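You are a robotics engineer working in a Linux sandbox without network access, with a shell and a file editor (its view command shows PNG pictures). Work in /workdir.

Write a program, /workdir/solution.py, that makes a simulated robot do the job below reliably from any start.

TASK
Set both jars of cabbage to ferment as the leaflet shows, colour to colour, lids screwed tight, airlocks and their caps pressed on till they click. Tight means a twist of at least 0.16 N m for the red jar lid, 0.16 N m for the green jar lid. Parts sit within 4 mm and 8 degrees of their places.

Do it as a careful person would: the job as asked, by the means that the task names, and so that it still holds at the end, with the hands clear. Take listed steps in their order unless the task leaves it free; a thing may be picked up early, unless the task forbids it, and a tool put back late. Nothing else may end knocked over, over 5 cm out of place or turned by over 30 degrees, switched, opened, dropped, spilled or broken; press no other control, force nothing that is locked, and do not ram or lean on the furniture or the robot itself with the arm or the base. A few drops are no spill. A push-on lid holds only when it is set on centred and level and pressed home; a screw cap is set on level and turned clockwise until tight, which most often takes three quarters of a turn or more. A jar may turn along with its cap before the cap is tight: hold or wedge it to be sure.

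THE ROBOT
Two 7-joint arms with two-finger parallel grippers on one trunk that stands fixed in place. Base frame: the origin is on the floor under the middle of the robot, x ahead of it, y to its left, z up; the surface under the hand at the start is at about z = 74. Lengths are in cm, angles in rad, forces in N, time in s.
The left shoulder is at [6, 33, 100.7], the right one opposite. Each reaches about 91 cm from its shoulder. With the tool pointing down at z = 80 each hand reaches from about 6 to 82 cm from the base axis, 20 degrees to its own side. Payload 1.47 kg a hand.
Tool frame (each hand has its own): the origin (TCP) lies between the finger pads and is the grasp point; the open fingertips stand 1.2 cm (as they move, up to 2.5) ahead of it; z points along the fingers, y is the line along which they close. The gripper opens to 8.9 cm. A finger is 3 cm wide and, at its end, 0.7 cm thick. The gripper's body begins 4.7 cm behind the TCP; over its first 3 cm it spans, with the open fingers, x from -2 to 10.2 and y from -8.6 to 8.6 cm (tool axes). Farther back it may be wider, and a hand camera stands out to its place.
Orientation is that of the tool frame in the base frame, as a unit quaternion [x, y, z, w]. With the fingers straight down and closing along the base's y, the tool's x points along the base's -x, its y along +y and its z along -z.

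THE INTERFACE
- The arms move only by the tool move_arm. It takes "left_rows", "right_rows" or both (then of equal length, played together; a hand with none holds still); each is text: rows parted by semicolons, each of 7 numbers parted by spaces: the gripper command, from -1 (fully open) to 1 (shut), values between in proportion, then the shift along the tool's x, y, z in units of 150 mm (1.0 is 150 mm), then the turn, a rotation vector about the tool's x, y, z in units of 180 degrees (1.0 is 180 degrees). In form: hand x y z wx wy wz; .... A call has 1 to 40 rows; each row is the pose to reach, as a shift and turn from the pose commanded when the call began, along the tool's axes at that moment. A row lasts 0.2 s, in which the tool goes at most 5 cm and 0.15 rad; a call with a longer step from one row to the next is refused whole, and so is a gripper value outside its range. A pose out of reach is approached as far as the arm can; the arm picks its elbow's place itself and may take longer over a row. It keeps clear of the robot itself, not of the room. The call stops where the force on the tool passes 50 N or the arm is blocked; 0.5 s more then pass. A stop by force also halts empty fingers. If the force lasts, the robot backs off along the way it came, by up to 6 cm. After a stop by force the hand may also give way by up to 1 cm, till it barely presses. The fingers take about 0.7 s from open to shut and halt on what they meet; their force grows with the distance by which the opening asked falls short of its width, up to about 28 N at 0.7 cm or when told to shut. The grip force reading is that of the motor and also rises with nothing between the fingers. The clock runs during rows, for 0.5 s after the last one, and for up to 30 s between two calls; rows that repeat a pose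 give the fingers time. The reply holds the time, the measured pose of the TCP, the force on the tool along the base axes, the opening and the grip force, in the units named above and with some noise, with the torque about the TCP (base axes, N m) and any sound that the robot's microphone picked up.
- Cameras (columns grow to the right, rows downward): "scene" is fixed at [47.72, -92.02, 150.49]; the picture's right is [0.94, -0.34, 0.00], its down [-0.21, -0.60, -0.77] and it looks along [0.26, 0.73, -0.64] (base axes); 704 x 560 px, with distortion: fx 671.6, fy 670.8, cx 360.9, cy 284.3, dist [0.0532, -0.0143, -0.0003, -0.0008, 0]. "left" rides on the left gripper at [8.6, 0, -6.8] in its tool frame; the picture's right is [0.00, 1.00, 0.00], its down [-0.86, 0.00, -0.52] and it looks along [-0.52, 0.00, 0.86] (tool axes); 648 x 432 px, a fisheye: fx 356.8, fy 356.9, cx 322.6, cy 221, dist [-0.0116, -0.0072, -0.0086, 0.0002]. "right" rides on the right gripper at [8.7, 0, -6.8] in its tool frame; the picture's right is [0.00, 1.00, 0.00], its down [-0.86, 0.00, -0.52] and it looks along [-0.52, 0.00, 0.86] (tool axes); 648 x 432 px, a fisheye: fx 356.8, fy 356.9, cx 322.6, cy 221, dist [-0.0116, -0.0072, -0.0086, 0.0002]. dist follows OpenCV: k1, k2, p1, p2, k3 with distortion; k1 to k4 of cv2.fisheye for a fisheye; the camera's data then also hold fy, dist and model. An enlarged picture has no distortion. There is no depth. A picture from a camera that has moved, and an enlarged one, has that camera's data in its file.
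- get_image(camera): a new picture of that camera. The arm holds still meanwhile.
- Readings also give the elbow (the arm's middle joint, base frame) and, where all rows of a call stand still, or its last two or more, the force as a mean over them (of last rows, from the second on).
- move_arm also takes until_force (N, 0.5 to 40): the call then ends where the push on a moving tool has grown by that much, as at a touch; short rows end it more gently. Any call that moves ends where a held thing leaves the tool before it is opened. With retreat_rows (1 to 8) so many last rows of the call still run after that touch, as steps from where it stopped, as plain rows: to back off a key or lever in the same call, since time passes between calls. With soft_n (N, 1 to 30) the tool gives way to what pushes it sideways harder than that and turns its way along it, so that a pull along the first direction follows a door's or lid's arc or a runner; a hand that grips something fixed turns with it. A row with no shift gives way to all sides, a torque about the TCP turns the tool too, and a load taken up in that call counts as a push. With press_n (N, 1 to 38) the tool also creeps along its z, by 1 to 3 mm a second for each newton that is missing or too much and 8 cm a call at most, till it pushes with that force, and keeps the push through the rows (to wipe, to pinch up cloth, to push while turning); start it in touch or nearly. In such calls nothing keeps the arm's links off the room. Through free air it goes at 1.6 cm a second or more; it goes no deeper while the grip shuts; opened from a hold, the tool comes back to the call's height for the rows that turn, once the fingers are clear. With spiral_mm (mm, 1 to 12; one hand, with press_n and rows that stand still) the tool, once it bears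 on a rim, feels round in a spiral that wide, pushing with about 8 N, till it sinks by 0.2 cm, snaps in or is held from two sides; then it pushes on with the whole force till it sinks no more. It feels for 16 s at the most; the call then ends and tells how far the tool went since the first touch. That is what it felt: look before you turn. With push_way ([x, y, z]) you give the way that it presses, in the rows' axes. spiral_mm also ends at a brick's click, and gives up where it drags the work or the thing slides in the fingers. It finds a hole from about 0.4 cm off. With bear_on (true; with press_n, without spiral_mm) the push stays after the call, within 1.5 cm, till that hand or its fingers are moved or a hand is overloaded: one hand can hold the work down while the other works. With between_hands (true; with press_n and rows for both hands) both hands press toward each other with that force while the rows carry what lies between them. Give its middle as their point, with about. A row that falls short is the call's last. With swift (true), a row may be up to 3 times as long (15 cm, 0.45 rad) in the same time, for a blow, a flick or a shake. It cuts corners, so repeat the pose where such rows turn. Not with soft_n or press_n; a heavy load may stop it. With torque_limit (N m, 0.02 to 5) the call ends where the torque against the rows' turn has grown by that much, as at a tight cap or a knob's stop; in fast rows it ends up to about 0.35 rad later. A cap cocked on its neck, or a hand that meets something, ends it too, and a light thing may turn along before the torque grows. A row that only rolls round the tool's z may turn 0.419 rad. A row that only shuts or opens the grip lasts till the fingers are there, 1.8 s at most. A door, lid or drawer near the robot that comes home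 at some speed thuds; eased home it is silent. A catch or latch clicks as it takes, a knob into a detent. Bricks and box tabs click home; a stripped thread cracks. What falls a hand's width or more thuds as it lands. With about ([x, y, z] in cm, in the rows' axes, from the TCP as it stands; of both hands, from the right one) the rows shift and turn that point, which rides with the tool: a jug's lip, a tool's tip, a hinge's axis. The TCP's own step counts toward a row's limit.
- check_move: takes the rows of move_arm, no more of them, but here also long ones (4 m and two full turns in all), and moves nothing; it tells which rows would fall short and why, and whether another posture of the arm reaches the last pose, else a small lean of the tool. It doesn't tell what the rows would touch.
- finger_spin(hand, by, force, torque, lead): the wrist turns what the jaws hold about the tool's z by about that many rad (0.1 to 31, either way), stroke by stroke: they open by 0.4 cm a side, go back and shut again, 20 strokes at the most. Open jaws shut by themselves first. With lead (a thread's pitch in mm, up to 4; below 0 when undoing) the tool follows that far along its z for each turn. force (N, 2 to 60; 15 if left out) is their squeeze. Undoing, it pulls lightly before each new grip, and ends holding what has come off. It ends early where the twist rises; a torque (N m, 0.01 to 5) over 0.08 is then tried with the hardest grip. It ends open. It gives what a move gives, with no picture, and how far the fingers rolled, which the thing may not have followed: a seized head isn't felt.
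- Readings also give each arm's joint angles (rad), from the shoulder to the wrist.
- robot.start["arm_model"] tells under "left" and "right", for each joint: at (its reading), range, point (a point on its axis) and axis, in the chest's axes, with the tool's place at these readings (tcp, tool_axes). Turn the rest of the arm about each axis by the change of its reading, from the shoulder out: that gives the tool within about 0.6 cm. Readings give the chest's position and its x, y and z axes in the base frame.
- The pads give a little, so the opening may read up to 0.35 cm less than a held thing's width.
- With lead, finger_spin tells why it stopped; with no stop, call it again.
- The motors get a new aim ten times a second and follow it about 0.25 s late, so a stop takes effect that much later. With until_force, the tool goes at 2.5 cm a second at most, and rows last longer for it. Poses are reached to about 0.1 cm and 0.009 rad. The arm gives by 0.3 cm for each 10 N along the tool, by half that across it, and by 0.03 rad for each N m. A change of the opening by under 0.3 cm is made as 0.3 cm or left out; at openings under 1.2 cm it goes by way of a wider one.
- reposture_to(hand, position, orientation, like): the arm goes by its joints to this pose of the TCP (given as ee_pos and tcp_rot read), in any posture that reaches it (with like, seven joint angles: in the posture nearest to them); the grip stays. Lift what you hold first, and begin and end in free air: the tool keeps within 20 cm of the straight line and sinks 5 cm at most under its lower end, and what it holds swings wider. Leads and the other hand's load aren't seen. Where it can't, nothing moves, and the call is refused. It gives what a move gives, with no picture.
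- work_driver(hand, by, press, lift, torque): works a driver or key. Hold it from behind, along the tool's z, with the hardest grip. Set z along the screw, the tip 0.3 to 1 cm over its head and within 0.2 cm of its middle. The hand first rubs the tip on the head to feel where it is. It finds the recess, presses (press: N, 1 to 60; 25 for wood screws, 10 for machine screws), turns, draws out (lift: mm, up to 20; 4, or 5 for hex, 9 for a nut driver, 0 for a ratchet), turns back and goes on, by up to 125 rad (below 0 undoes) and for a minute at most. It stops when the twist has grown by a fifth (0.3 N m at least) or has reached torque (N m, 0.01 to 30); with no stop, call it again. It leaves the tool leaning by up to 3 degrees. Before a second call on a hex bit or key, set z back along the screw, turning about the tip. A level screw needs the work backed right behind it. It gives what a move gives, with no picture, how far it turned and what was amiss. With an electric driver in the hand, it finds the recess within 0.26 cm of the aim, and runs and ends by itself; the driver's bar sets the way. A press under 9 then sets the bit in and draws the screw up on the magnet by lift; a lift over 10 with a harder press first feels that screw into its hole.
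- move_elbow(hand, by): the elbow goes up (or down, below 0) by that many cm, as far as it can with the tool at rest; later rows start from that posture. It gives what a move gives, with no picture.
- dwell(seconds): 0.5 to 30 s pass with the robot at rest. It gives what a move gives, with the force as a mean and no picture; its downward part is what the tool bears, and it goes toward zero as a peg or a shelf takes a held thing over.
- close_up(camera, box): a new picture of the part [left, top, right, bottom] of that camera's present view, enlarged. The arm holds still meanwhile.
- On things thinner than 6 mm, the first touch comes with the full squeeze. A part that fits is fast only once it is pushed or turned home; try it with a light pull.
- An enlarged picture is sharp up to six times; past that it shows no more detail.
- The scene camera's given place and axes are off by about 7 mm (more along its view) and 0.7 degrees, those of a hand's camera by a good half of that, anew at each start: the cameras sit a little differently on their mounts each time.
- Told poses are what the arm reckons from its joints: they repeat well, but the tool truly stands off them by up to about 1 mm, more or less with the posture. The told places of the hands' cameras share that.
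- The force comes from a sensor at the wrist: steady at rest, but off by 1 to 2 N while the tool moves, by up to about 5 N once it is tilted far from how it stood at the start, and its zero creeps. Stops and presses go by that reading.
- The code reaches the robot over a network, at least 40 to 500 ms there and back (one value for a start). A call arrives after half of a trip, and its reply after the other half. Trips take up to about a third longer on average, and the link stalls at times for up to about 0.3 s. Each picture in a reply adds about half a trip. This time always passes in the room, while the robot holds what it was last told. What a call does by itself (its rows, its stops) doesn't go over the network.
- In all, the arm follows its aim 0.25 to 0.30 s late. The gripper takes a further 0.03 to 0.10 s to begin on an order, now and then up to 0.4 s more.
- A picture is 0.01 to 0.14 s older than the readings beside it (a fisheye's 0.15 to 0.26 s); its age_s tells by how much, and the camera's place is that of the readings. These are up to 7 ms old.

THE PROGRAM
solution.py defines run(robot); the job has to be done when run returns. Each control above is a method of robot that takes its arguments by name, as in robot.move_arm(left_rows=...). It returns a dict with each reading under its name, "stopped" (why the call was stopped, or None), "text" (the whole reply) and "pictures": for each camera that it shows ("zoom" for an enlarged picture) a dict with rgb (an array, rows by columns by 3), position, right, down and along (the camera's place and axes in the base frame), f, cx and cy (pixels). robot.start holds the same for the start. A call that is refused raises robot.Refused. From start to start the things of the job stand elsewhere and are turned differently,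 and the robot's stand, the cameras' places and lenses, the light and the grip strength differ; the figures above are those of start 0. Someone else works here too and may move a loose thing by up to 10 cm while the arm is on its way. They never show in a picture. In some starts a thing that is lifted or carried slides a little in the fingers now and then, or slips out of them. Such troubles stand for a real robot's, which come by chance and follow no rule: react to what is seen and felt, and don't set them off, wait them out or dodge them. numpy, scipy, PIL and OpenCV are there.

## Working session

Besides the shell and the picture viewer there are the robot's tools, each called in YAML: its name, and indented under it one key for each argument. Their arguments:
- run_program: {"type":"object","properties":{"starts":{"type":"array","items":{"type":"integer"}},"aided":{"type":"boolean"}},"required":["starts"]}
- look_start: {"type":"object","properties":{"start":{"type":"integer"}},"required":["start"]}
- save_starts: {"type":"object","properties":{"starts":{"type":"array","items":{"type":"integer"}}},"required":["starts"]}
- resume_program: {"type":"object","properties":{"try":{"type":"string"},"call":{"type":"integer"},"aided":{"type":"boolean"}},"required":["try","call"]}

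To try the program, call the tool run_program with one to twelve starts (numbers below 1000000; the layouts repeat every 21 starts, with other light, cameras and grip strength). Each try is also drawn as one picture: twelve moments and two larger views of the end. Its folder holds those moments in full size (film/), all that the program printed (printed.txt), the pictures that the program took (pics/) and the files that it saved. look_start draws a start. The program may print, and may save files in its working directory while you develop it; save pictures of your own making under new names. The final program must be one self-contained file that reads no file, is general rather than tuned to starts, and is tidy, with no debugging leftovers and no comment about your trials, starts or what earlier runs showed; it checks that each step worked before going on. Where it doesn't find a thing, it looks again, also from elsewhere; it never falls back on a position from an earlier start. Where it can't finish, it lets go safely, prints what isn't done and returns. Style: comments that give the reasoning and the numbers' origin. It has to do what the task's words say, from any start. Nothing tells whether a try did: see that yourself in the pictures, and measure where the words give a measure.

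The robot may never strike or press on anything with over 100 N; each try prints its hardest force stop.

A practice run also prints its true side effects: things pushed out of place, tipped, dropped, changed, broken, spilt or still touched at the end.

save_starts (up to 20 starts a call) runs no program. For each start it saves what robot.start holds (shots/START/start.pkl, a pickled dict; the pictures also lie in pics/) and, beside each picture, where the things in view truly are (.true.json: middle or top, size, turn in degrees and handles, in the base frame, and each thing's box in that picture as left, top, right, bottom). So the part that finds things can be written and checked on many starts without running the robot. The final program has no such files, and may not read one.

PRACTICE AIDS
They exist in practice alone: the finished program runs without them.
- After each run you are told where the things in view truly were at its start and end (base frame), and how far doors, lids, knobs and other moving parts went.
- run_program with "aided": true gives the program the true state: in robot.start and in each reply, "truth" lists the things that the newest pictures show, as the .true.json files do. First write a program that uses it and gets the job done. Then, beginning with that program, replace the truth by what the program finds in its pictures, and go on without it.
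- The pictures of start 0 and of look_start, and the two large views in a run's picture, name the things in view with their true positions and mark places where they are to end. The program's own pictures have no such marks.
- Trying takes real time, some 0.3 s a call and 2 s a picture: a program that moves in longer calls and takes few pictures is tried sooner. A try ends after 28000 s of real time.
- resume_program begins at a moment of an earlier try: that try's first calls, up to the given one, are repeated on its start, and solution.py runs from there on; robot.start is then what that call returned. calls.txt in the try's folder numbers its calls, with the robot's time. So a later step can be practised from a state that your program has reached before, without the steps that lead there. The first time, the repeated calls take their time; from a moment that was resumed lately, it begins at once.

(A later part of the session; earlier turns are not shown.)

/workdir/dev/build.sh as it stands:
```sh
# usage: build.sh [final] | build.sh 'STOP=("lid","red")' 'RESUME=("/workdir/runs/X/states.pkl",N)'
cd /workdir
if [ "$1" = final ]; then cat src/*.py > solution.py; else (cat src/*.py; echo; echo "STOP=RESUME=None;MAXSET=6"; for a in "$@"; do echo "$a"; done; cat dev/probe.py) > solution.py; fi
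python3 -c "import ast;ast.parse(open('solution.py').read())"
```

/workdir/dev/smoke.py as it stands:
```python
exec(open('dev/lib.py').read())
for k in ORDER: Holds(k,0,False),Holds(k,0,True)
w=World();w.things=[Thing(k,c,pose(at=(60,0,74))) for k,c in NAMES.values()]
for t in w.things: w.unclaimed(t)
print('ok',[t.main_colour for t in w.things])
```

```bash
cd /workdir && diff -r src backup/src_047 && echo same; awk 'length>100{print FILENAME": "FNR": "length}' src/*.py; grep -n -i -E "start [0-9]|trial|try [0-9]|earlier run|debug|TODO|open\(|pickle|imwrite|truth" src/*.py; diff <(cat src/*.py) backup/final_042.py | head -300
```

```text
same
src/a_geometry.py:157:        # The wrist lies beside the tool's axis, so the roll has to be found by trial:
src/e_search.py:87:        rough, trials = [], []
src/e_search.py:97:                trials.append((T, score))
src/e_search.py:98:        return max(trials, key=lambda trial: trial[1], default=(None, 0))
src/e_search.py:129:        trials = [(T, agreed)] + [fit(thing, T @ thing.pivot @ R @ inverse(thing.pivot), views,
src/e_search.py:131:        T, agreed = fit(thing, max(trials, key=lambda trial: merit(trial[1]))[0], views, (0.3, 0.2))
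src/e_search.py:132:        if merit(agreed) < max(merit(trials[0][1]) + 2, 0):
src/e_search.py:136:        trial = fit(thing, flat, views, (0.6, 0.4, 0.2, 0.2), SLIDING)
src/e_search.py:138:        if merit(trial[1]) > (0.7 if standing_jar else 0.88) * merit(agreed):
src/e_search.py:139:            T, agreed = trial
364c364
<         self.fell, self.misses = False, 0   # whether it was dropped; failed grasps in a row
---
>         self.fell = False
387,391d386
<     @property
<     def aloft(self):
<         """Whether it is up on a jar, whose mouth is 14.9 cm over the table."""
<         return self.centre[2] > TABLE + 14
< 
866,868c861,864
<     def landing(self, thing, T):
<         """Where the thing would meet something if it fell straight down from the pose T."""
<         poses = shifted(T, np.outer(np.arange(0, 60, 0.2), -UP))
---
>     def drop(self, thing):
>         """Lets the thing fall straight down, as a first guess of where to look for it."""
>         thing.fell = True
>         poses = shifted(thing.T, np.outer(np.arange(0, 60, 0.4), -UP))
870c866
<         return poses[np.argmax(gaps[1:] < min(gaps[0], 0) - 0.1)]
---
>         thing.T = poses[np.argmax(gaps < 0.2)]
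889d884
< SPINS = (0, 45, 90, 135)
891,892c886,887
<                  for spin in SPINS for low in np.arange(2.7, 7.7, 0.7)],
<          "weight": [(0, 0.8, 1.5, 0)] + [(spin, 4.4, 0.25, 1 + (spin % 90 > 0)) for spin in SPINS],
---
>                  for spin in (0, 45, 90, 135) for low in np.arange(2.7, 7.7, 0.7)],
>          "weight": [(0, 0.8, 1.5, 0), (0, 4.4, 0.25, 1), (90, 4.4, 0.25, 1)],
896,899d890
< # Grips on a jar's very end or on its neck, which serve to drag it but not to carry it.
< JAR_ENDS = ([(spin, 7.0 if spin % 90 else 6.0, low, 0) for spin in SPINS for low in (8.3, 9, 9.7)]
<             + [(spin, 5.3, low, 0) for spin in range(0, 180, 30) for low in (11.4, 12.4)])
< DRAG_HEIGHT = BOARD + 0.3   # enough to get onto a board
912,915c903
<     """All ways of holding a part: the tool's poses in the part's frame, with their data.
< 
<     For dragging, it is enough that the fingers `barely` catch it.
<     """
---
>     """All ways of holding a part: the tool's poses in the part's frame, with their data."""
917c905
<     def __init__(self, kind, slack, barely):
---
>     def __init__(self, kind, slack):
919d906
<         grips = GRIPS[kind] + JAR_ENDS * (barely and kind == "jar")
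921c908
<         for (spin, width, low, cost), lean in product(grips, leans):
---
>         for (spin, width, low, cost), lean in product(GRIPS[thing.kind], leans):
927,928d913
<             elif barely and thing.kind == "jar":
<                 past = 0.6
935c920
<             if low < thing.pieces[0].high:   # the body can be held from either end
---
>             if width > 1:
937c922
<         if thing.kind in ("weight", "airlock", *CUPS):
---
>         if thing.kind in ("airlock", *CUPS):
940c925
<             rows += [(turn(2, np.radians(spin)) @ pose(at=thing.middle) @ turn(0, side * np.pi / 2)
---
>             rows += [(pose(at=thing.middle) @ turn(0, side * np.pi / 2)
942d926
<                      for spin in {grip[0] for grip in grips}
953,955d936
<     def data(self, index):
<         return self.tool[index], self.width[index], self.opening[index], self.back[index]
< 
966c947
<     def __init__(self, world, hands, thing, skew=0.0, without=(), barely=False):
---
>     def __init__(self, world, hands, thing, skew=0.0, without=()):
969c950
<         self.holds = Holds(thing.kind, 6 * skew, barely)
---
>         self.holds = Holds(thing.kind, 6 * skew)
1024,1025c1005
<         # These keep 6 cm from the edges, which is what a lying jar needs.
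<         grid, poses = list(product(np.linspace(-7, 7, 9), np.linspace(-9, 9, 13), [BOARD])), []
---
>         poses = []
1027c1007
<             spots = apply(board.T, grid)
---
>             spots = apply(board.T, list(product((-7, 0, 7), (-9, -4, 0, 4, 9), [BOARD])))
1031,1034c1011
<             for _ in range(count):
<                 spot = spots[np.argmin(cost)]
<                 poses.append(shifted(ways, spot))
<                 cost += 99 * (np.linalg.norm(spots - spot, axis=1) < 4)   # the next is elsewhere
---
>             poses += [shifted(ways, spot) for spot in spots[np.argsort(cost)[:count]]]
1045,1063d1021
<     def by_way_of(self, rests, wanted, put, goal):
<         """By rest, hand and hold: the cost of leaving the part there and getting it to the goal,
<         where putting it costs `put`."""
<         thing = self.thing
<         rolling = (rests[:, 2, 2] < 0.5) & (thing.kind not in ("jar", "airlock"))
<         detour = REGRASP + 0.02 * np.linalg.norm(rests[:, :2, 3] - goal[:2], axis=1)
<         detour += 3 * rolling   # on their rims these may roll away
<         there, onward = self.table(rests, wanted)[0], put
<         # Leaning fingertips reach 2.2 cm past the axis. Where they meet the board first,
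<         # the part can still be laid down, by letting it fall the last bit.
<         laying, fall = there.copy(), 2.45 - thing.pieces[0].radius
<         if fall > 0:
<             raised = self.table(shifted(rests[rolling], UP * fall), wanted)[0]
<             laying[rolling] = np.minimum(there[rolling], raised + 1 + 3 * fall)
<         for _ in range(3):   # enough to right a part that lies upside down
<             cost = laying + (detour + np.min(there + onward, (1, 2)))[:, None, None]
<             onward = np.minimum(put, cost.min(0, initial=np.inf))
<         return cost
< 
1069c1027
<         holds, goal = self.holds, goals[0, :3, 3]
---
>         thing, holds = self.thing, self.holds
1076,1085c1034,1052
<             # First the likeliest holds and the best spots, as that is quick. But to pass a part
<             # from hand to hand, only a spot well in front of the jars may do.
<             likely = np.any([cost < np.sort(cost, None)[16] for cost in (take, put)], 0)
<             best = self.rests(goal)
<             more = np.vstack([best, self.rests(goal, 9, steady_ways(self.thing.kind))])
<             for rests, wanted in ((best, likely), (best, every), (more, every)):
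<                 by_way = self.by_way_of(rests, wanted, put, goal)
<                 longer = take + by_way.min(0, initial=np.inf)
<                 if longer.min() < total.min():
<                     total, ends, leave = longer, rests, by_way
---
>             rests = self.rests(goals[0, :3, 3])
>             detour = REGRASP + 0.02 * np.linalg.norm(rests[:, :2, 3] - goals[0, :2, 3], axis=1)
>             rolling = (rests[:, 2, 2] < 0.5) & (thing.kind not in ("jar", "airlock"))
>             detour += 3 * rolling   # on their rims these may roll away
>             # Leaning fingertips reach 2.2 cm past the axis. Where they meet the board first,
>             # the part can still be laid down, by letting it fall the last bit.
>             fall = 2.45 - thing.pieces[0].radius
>             likely = [cost < np.sort(cost, None)[16] for cost in (take, put)]
>             for wanted in (likely[0] | likely[1], every):
>                 there, onward = self.table(rests, wanted)[0], put
>                 laying = there.copy()
>                 if fall > 0:
>                     raised = self.table(shifted(rests[rolling], UP * fall), wanted)[0]
>                     laying[rolling] = np.minimum(there[rolling], raised + 1 + 3 * fall)
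>                 for _ in range(3):   # enough to right a part that lies upside down
>                     by_way = laying + (detour + np.min(there + onward, (1, 2)))[:, None, None]
>                     onward = np.minimum(put, by_way.min(0, initial=np.inf))
>                 if np.min(take + onward) < total.min():
>                     total, ends, leave = take + onward, rests, by_way
1092c1059,1060
<         return Move(self.hands[h], grasps[h, g].astype(float), *holds.data(g),
---
>         return Move(self.hands[h], grasps[h, g].astype(float), holds.tool[g], holds.width[g],
>                     holds.opening[g], holds.back[g],
1106,1134d1073
<     def clearings(self):
<         """Level shifts over a free way after which the part could be taken; the best first."""
<         thing, ranked = self.thing, []
<         raised = shifted(thing.T, UP * DRAG_HEIGHT)
<         for shift in np.vstack([rosette(far, 12)[1:] for far in (4, 8, 12)]):
<             way = shifted(raised, np.linspace(0, shift, 16))
<             if self.world.distance(apply(way, thing.points), self.without).min() > -0.3:
<                 moved = Thing(thing.kind, T=self.world.landing(thing, way[-1]))
<                 costs = Planner(self.world, self.hands, moved, without=[thing]).takes()[0]
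<                 # Several holds must suit, since a part never slides quite as planned.
<                 cost = np.sort(costs, None)[:3].mean() + 0.2 * np.linalg.norm(shift)
<                 ranked.append((cost, *shift))
<         return [np.array(shift) for cost, *shift in sorted(ranked) if np.isfinite(cost)]
< 
<     def first_drag(self):
<         """A move that takes hold of the part and the shift that drags it clear, or None."""
<         take, grasps = self.takes()
<         for shift in self.clearings() if np.isfinite(take.min()) else ():
<             total = take.copy()
<             for (h, hand), part in product(enumerate(self.hands), (0.5, 1)):
<                 index = np.flatnonzero(np.isfinite(total[h]))
<                 moved = shifted(grasps[h, index], shift * part + UP * DRAG_HEIGHT)
<                 total[h, index] += self.effort(hand, moved, index)
<             h, g = np.unravel_index(np.argmin(total), total.shape)
<             if np.isfinite(total[h, g]):
<                 return Move(self.hands[h], grasps[h, g].astype(float), *self.holds.data(g),
<                             None, False, total[h, g]), shift
<         return None
< 
1231c1170
<             thing.T, thing.fell = self.world.landing(thing, thing.T), True   # look there first
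---
>             self.world.drop(thing)
1380d1318
<             thing.misses += 1
1383c1321
<         self.load, self.gripped, thing.misses = thing, min(self.width, move.width), 0
---
>         self.load, self.gripped = thing, min(self.width, move.width)
1397,1405d1334
<     def drag(self, thing, move, shift):
<         """Takes a part by one end and draws it along. Its other end may trail on the table."""
<         touch = SEATS[thing.kind].touch
<         self.grasp(thing, move)
<         self.glide(shifted(self.T, UP * DRAG_HEIGHT), 3)
<         self.glide(shifted(self.T, shift), until_force=touch)
<         self.glide(shifted(self.T, -UP * (DRAG_HEIGHT + 2 * BOARD)), 1.0, until_force=touch)
<         self.let_go()
< 
1574c1503
<                 needed = SURE[thing.kind] * (0.75 if thing.aloft else 1)
---
>                 needed = SURE[thing.kind] * (0.75 if thing.centre[2] > TABLE + 14 else 1)
1596d1524
< SKEWS = (0, 0.3, 0.6)   # the fingers come at a part askew only as far as they must
1598,1599c1526
< GOES = 10   # at each step: four for a part that has to be set down on the way, six for setbacks
< LAST_GOES = 4   # for a step that is stuck, once the other jar's parts have left the table
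---
> GOES = 9   # at each step: four for a part that has to be set down on the way, five for setbacks
1633,1634c1560,1561
<         """The next move for a part, or None."""
<         for skew in SKEWS:
---
>         """The next move for a part; the fingers come at it askew only if they must."""
>         for skew in (0, 0.3, 0.6):
1680,1690d1606
<     def drag_clear(self, thing):
<         """Drags a part out of a corner, or in from the very end of the arm's reach."""
<         thing.misses = 0
<         for skew in () if thing.aloft else SKEWS:
<             drag = Planner(self.world, self.hands, thing, skew, barely=True).first_drag()
<             if drag:
<                 move, shift = drag
<                 self.lookout.only(move.hand)
<                 return move.hand.drag(thing, move, shift)
<         raise Setback(f"there is no way to take the {thing}")
< 
1898,1899c1814
<             if not move or thing.misses > 1:   # the same grasp would only fail a third time
<                 return self.drag_clear(thing)
---
>                 raise Setback(f"there is no way to take the {thing}")
1981,1982c1896,1897
<             due = [step for k, step in enumerate(to_do) if goes[step] < GOES + LAST_GOES
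<                    and all(colour != step[1] for _, colour in to_do[:k])]
---
>             due = [step for k, step in enumerate(to_do)
>                    if goes[step] < GOES and all(colour != step[1] for _, colour in to_do[:k])]
1985,1987c1900,1901
<             step = min(due, key=lambda step: goes[step] >= GOES)
<             goes[step] += 1
<             self.carefully(self.attempt, *step)
---
>             goes[due[0]] += 1
>             self.carefully(self.attempt, *due[0])
```

View /tmp/a.png

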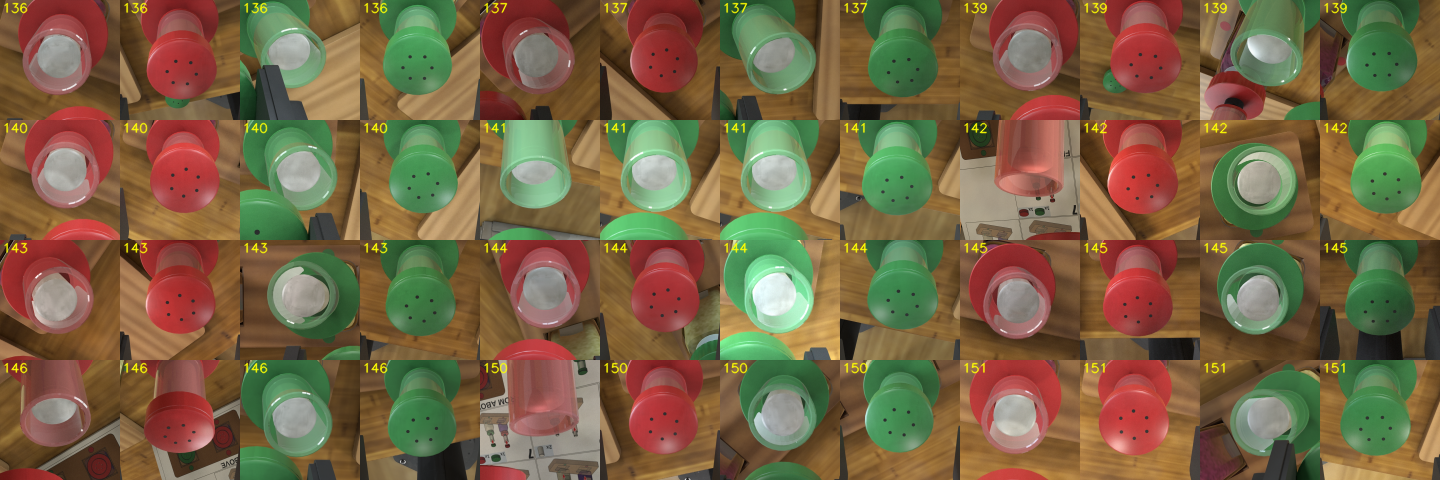

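```bash
cd /workdir && ls runs/047_start136 runs/047_start136/film; sed -n 1020,1075p runs/047_start151/log.txt | cut -c1-200
```

```text
runs/047_start136:
calls.txt
film
film.png
fits.pkl
log.txt
o000_locate_jar.jpg
o001_locate_jar.jpg
o002_grasp_jar.jpg
o003_measure_hold_jar.jpg
o004_measure_hold_jar.jpg
o005_locate_jar.jpg
o006_locate_jar.jpg
o007_grasp_jar.jpg
o008_sight_base_stand.jpg
o009_sight_base_stand.jpg
o010_measure_hold_jar.jpg
o011_measure_hold_jar.jpg
o012_sits_jar.jpg
o013_locate_jar.jpg
o014_locate_jar.jpg
o015_grasp_jar.jpg
o016_sight_base_stand.jpg
o017_sight_base_stand.jpg
o018_measure_hold_jar.jpg
o019_measure_hold_jar.jpg
o020_sits_jar.jpg
o021_locate_weight.jpg
o022_locate_weight.jpg
o023_grasp_weight.jpg
o024_sight_base_jar.jpg
o025_sight_base_jar.jpg
o026_measure_hold_weight.jpg
o027_measure_hold_weight.jpg
o028_sits_weight.jpg
o029_locate_weight.jpg
o030_locate_weight.jpg
o031_grasp_weight.jpg
o032_sight_base_jar.jpg
o033_sight_base_jar.jpg
o034_measure_hold_weight.jpg
o035_measure_hold_weight.jpg
o036_sits_weight.jpg
o037_locate_lid.jpg
o038_locate_lid.jpg
o039_grasp_lid.jpg
o040_sight_base_jar.jpg
o041_sight_base_jar.jpg
o042_measure_hold_lid.jpg
o043_measure_hold_lid.jpg
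o044_sits_lid.jpg
o045_locate_lid.jpg
o046_locate_lid.jpg
o047_grasp_lid.jpg
o048_sight_base_jar.jpg
o049_sight_base_jar.jpg
o050_measure_hold_lid.jpg
o051_measure_hold_lid.jpg
o052_sits_lid.jpg
o053_locate_airlock.jpg
o054_locate_airlock.jpg
o055_grasp_airlock.jpg
o056_locate_airlock.jpg
o057_locate_airlock.jpg
o058_locate_airlock.jpg
o059_locate_airlock.jpg
o060_grasp_airlock.jpg
o061_measure_hold_airlock.jpg
o062_measure_hold_airlock.jpg
o063_locate_airlock.jpg
o064_locate_airlock.jpg
o065_grasp_airlock.jpg
o066_sight_base_lid.jpg
o067_sight_base_lid.jpg
o068_measure_hold_airlock.jpg
o069_measure_hold_airlock.jpg
o070_sits_airlock.jpg
o071_locate_airlock.jpg
o072_locate_airlock.jpg
o073_grasp_airlock.jpg
o074_sight_base_lid.jpg
o075_sight_base_lid.jpg
o076_measure_hold_airlock.jpg
o077_measure_hold_airlock.jpg
o078_sits_airlock.jpg
o079_locate_float.jpg
o080_locate_float.jpg
o081_grasp_float.jpg
o082_sight_base_airlock.jpg
o083_sight_base_airlock.jpg
o084_measure_hold_float.jpg
o085_measure_hold_float.jpg
o086_sits_dome.jpg
o087_sits_dome.jpg
o088_sits_dome.jpg
o089_locate_float.jpg
o090_locate_float.jpg
o091_grasp_float.jpg
o092_sight_base_airlock.jpg
o093_sight_base_airlock.jpg
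o094_measure_hold_float.jpg
o095_measure_hold_float.jpg
o096_sits_dome.jpg
o097_sits_dome.jpg
o098_sits_dome.jpg
o099_locate_cap.jpg
o100_locate_cap.jpg
o101_grasp_cap.jpg
o102_sight_base_airlock.jpg
o103_sight_base_airlock.jpg
o104_measure_hold_cap.jpg
o105_measure_hold_cap.jpg
o106_sits_cap.jpg
o107_locate_cap.jpg
o108_locate_cap.jpg
o109_grasp_cap.jpg
o110_sight_base_airlock.jpg
o111_sight_base_airlock.jpg
o112_measure_hold_cap.jpg
o113_measure_hold_cap.jpg
o114_sits_cap.jpg
pics
printed.txt
solution.py
states.pkl

runs/047_start136/film:
00_0s.png
01_28s.png
02_61s.png
03_126s.png
04_166s.png
05_214s.png
06_265s.png
07_329s.png
08_468s.png
09_608s.png
10_751s.png
11_879s.png
```

View /workdir/runs/047_start136/film/11_879s.png

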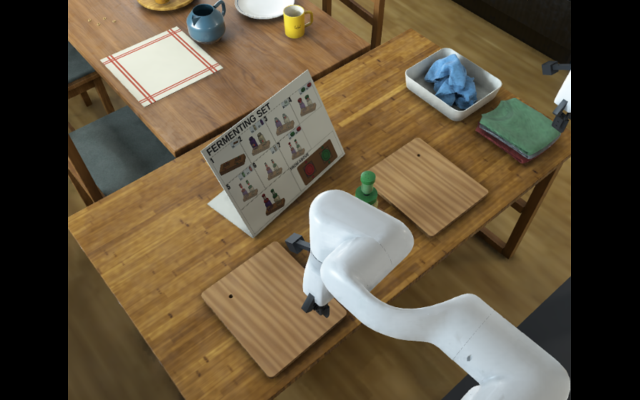

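```bash
cd /workdir && grep -n "did not get hold" runs/047_start151/log.txt; n=$(grep -n "did not get hold" runs/047_start151/log.txt | cut -d: -f1); sed -n $((n-25)),$((n+30))p runs/047_start151/log.txt | cut -c1-200; ls runs/047_start151 | grep cap
```

```text
439:1057 c444 SETBACK the fingers did not get hold of the red cap
1013 c419   . r move 64.10 -43.03 83.62 F 0.2 0.4 -0.1 M -0.05 0.07 0.01 w 2.11
1015 c420   . r repo 59.94 -19.56 110.91 F 0.1 0.7 -0.4 M -0.09 0.05 0.00 w 2.11
1017 c421   . r repo 64.80 -18.37 103.84 F 0.1 0.7 0.0 M -0.10 0.05 0.01 w 2.11
1021 c423   . r move 62.80 -26.45 102.02 F 0.0 0.8 -0.2 M -0.11 0.05 0.01 w 2.11
1021 c424 sight_base green airlock 0.70 n71 d -0.04 0.01 0.11 r1.1 at 64.7 -20.3 92.6 t0 err 0.12 -0.04 0.05 t0
1021 c426 measure_hold float 0.95 n22 d 0.04 -0.05 0.03 r0.5 at 62.8 -26.5 99.0 t1 err 0.04 -0.01 0.12 t0
1027 c427   . r move 64.64 -20.21 101.74 F 0.6 0.7 0.0 M -0.10 0.13 0.01 w 2.11
1028 c428   . r move 64.72 -20.27 101.51 F 0.1 0.8 0.2 M -0.11 0.05 0.01 w 2.11
1034 c429   . r move 64.73 -20.25 98.88 F 0.1 0.7 0.0 M -0.10 0.06 0.01 w 2.11 un=3
1036 c430   . r move 64.73 -20.26 98.89 F 0.2 0.8 0.0 M -0.11 0.08 0.01 w 3.78
1037 c431   . r move 64.70 -20.26 101.85 F 0.1 0.7 0.1 M -0.10 0.05 0.00 w 3.78
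1037 c432 sits dome 0.46 n26 d -0.03 -0.03 -0.12 r2.1 at 64.6 -20.4 94.8 t1
1037 c432 ==== STEP cap red
1039 c433   . r repo 65.90 -46.45 103.75 F -0.2 0.8 0.2 M -0.10 0.02 0.01 w 3.78
1041 c434   . r repo 70.50 -49.28 86.98 F 0.0 1.0 -0.4 M -0.14 0.04 0.01 w 3.78
1044 c436   . r repo 70.24 -54.96 87.93 F 0.1 0.6 0.0 M -0.08 0.06 0.02 w 3.78
1044 c437 locate red cap 0.92 d -0.0 -0.0 0.0 at 70.0 -53.4 76.3 t0 err 0.15 -0.05 0.02 t0
1044 c437 PLAN red cap right tilt 15 hold 15 w3.8 open 5.4 final True cost 0.3
1046 c438   . r move 70.25 -54.90 87.87 F -0.1 0.7 -0.2 M -0.09 0.03 0.01 w 5.38
1049 c439   . r repo 68.83 -53.78 82.17 F 0.6 0.5 0.4 M -0.07 0.15 0.00 w 5.38
1049 c440 grasp red cap 0.90 n35 d 0.01 0.00 0.05 r0.0 at 70.0 -53.4 76.4 t0 err 0.16 -0.05 0.07 t0
1053 c441   . r move 69.70 -53.55 78.66 F 0.7 0.4 0.3 M -0.06 0.15 0.00 w 5.38 un=6
1054 c442   . r move 69.69 -53.54 78.63 F 0.7 0.5 0.2 M -0.07 0.15 0.00 w 0.0
1056 c443   . r move 69.69 -53.54 78.64 F 0.7 0.4 0.2 M -0.06 0.15 0.01 w 5.34
1057 c444   . r move 69.05 -53.69 81.23 F 0.5 0.4 0.3 M -0.06 0.12 0.00 w 5.34
1057 c444 SETBACK the fingers did not get hold of the red cap
1057 c444 ==== STEP cap red
1060 c445   . r repo 66.70 -53.04 87.49 F 0.2 0.6 0.4 M -0.09 0.10 -0.02 w 5.34
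1066 c447   . r repo 67.45 -52.64 87.66 F 0.4 0.8 0.3 M -0.10 0.11 -0.02 w 5.34
1066 c448 locate red cap 0.00 d 0.0 0.0 0.0 at 70.0 -53.4 76.3 t32 err -1.25 -7.15 0.02 t0
1072 c449   . r move 70.42 -47.39 87.88 F 0.1 0.4 0.1 M -0.05 0.05 0.00 w 5.34
1076 c451   . r repo 69.42 -40.53 86.05 F -0.2 0.5 0.7 M -0.01 0.05 -0.02 w 5.34
1076 c452 locate red cap 0.90 d -0.0 0.0 -0.0 at 71.3 -46.3 76.3 t0 err 0.08 -0.02 0.02 t0
1076 c452 PLAN red cap right tilt 15 hold 15 w3.8 open 5.4 final True cost 0.4
1078 c453   . r repo 70.49 -45.34 82.09 F 0.4 0.8 0.4 M -0.09 0.11 -0.03 w 5.34
1078 c454 grasp red cap 0.89 n35 d -0.01 -0.03 0.05 r0.0 at 71.3 -46.3 76.4 t0 err 0.07 -0.05 0.07 t0
1082 c455   . r move 71.06 -46.36 78.63 F 0.0 0.8 0.3 M -0.10 0.05 -0.02 w 5.34 un=6
1083 c456   . r move 71.04 -46.33 78.67 F -0.4 0.7 2.3 M -0.12 0.07 -0.03 w 3.82
1085 c457   . r move 71.06 -46.33 81.62 F 0.1 0.7 0.1 M -0.09 0.07 -0.02 w 3.82
1086 c458   . r repo 71.06 -46.32 101.55 F 0.2 0.7 0.2 M -0.08 0.09 -0.03 w 3.82
1089 c459   . r repo 62.88 -8.03 104.89 F 0.2 0.5 0.3 M -0.07 0.08 -0.01 w 3.82
1093 c461   . r move 62.71 0.14 99.96 F 0.4 0.4 0.1 M -0.06 0.10 -0.01 w 3.82
1093 c462 sight_base red airlock 0.72 n64 d -0.02 -0.02 0.10 r0.8 at 65.0 -7.9 92.6 t0 err 0.08 -0.08 0.04 t0
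1093 c464 measure_hold red cap 0.92 n26 d -0.10 -0.18 0.04 r0.1 at 62.8 0.0 97.7 t0 err 0.04 -0.09 0.11 t0
1099 c465   . r move 64.85 -7.72 99.84 F 0.3 0.5 0.2 M -0.08 0.10 -0.01 w 3.82
1100 c466   . r move 64.86 -7.69 99.57 F 0.4 0.8 0.6 M -0.12 0.12 -0.02 w 3.82
1104 c467   . r move 64.86 -7.74 98.26 F 0.0 0.5 1.4 M -0.10 0.07 -0.02 w 3.82 un=3 stopped=FORCE
1106 c468   . r move 64.95 -7.73 98.24 F -1.6 -0.3 7.8 M -0.16 0.15 -0.03 w 3.82
1107 c469   . r move 64.91 -7.73 98.21 F -0.7 -0.9 13.3 M -0.11 0.13 -0.01 w 3.82
1108 c470   . r move 64.84 -7.78 98.11 F 0.3 0.2 13.2 M -0.13 0.16 -0.01 w 3.82 heard=snap
1110 c471   . r move 64.92 -7.69 98.14 F 0.1 -0.4 -3.0 M -0.21 0.06 -0.02 w 3.82
1114 c472   . r move 64.89 -7.72 98.03 F 0.3 0.6 0.5 M -0.08 0.10 -0.01 w 5.42
1115 c473   . r move 64.20 -7.79 100.78 F 0.4 0.6 0.0 M -0.08 0.10 -0.02 w 5.42
1115 c474 sits red cap 0.77 n35 d 0.04 0.05 0.17 r0.4 at 65.0 -7.8 95.9 t0 err 0.12 -0.03 0.09 t0
1115 c474 ==== STEP cap green
1118 c475   . r repo 37.58 -36.17 114.38 F -0.3 0.5 0.3 M -0.07 0.03 0.01 w 5.42
o116_locate_cap.jpg
o117_locate_cap.jpg
o118_grasp_cap.jpg
o119_locate_cap.jpg
o120_locate_cap.jpg
o121_locate_cap.jpg
o122_locate_cap.jpg
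o123_grasp_cap.jpg
o126_measure_hold_cap.jpg
o127_measure_hold_cap.jpg
o128_sits_cap.jpg
o129_locate_cap.jpg
o130_locate_cap.jpg
o131_grasp_cap.jpg
o134_measure_hold_cap.jpg
o135_measure_hold_cap.jpg
o136_sits_cap.jpg
```

```bash
cd /workdir && python3 dev/smoke.py 2>&1 | tail -5; bash dev/build.sh final && cp solution.py backup/final_048.py && wc -l solution.py && grep -n -E "^import|^from|print\(" solution.py && python3 -m pyflakes solution.py 2>&1 | head; sed -n 1,40p solution.py
```

```text
ok ['red', 'purple', 'pale', 'grey', 'grey', 'red', 'green', 'red', 'green', 'red', 'green', 'board', 'board', 'paper']
2005 solution.py
16:import time
17:from collections import Counter, deque, namedtuple
18:from contextlib import contextmanager
19:from itertools import product
21:import cv2
22:import numpy as np
23:from scipy import ndimage
24:from scipy.optimize import least_squares
25:from scipy.spatial.transform import Rotation
1990:            print("Not done:", ", ".join(f"the {colour} set's {kind}" for kind, colour in to_do))
1992:            print("Both jars are set up.")
2001:        print(f"Setback: {setback}.")
python3.13: No module named pyflakes
"""Sets two jars of cabbage to ferment, in the order of the leaflet.

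Each jar goes into the pocket with the dots of its colour; then come the weights, the lids,
the airlocks, the floats and the caps. Every step runs the same way:

1. find the part by fitting its outline to close pictures;
2. choose a hand and a hold that suit both its place and its seat;
3. measure the seat and the held part with the same camera, and lower the part to a touch;
4. screw a lid till the twist is felt, or press an airlock or a cap till the click is heard;
5. look whether the part sits.

Whatever goes otherwise is a setback: the hands are freed and the step is taken afresh.
Lengths are in cm, angles in rad and forces in N; poses are 4 x 4 matrices in the base frame.
Costs and their weights only rank choices against each other.
"""
import time
from collections import Counter, deque, namedtuple
from contextlib import contextmanager
from itertools import product

import cv2
import numpy as np
from scipy import ndimage
from scipy.optimize import least_squares
from scipy.spatial.transform import Rotation

TABLE = 74.0   # the height of its top, from the task
SIDE = {"left": 1, "right": -1}
UP = np.array([0.0, 0.0, 1.0])


# ---------------------------------------------------------------- geometry

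def unit(v):
    v = np.asarray(v, float)
    return v / np.maximum(np.linalg.norm(v, axis=-1, keepdims=True), 1e-12)


def pose(rot=np.eye(3), at=(0, 0, 0)):
    """4 x 4 pose; both arguments may be stacks."""
```

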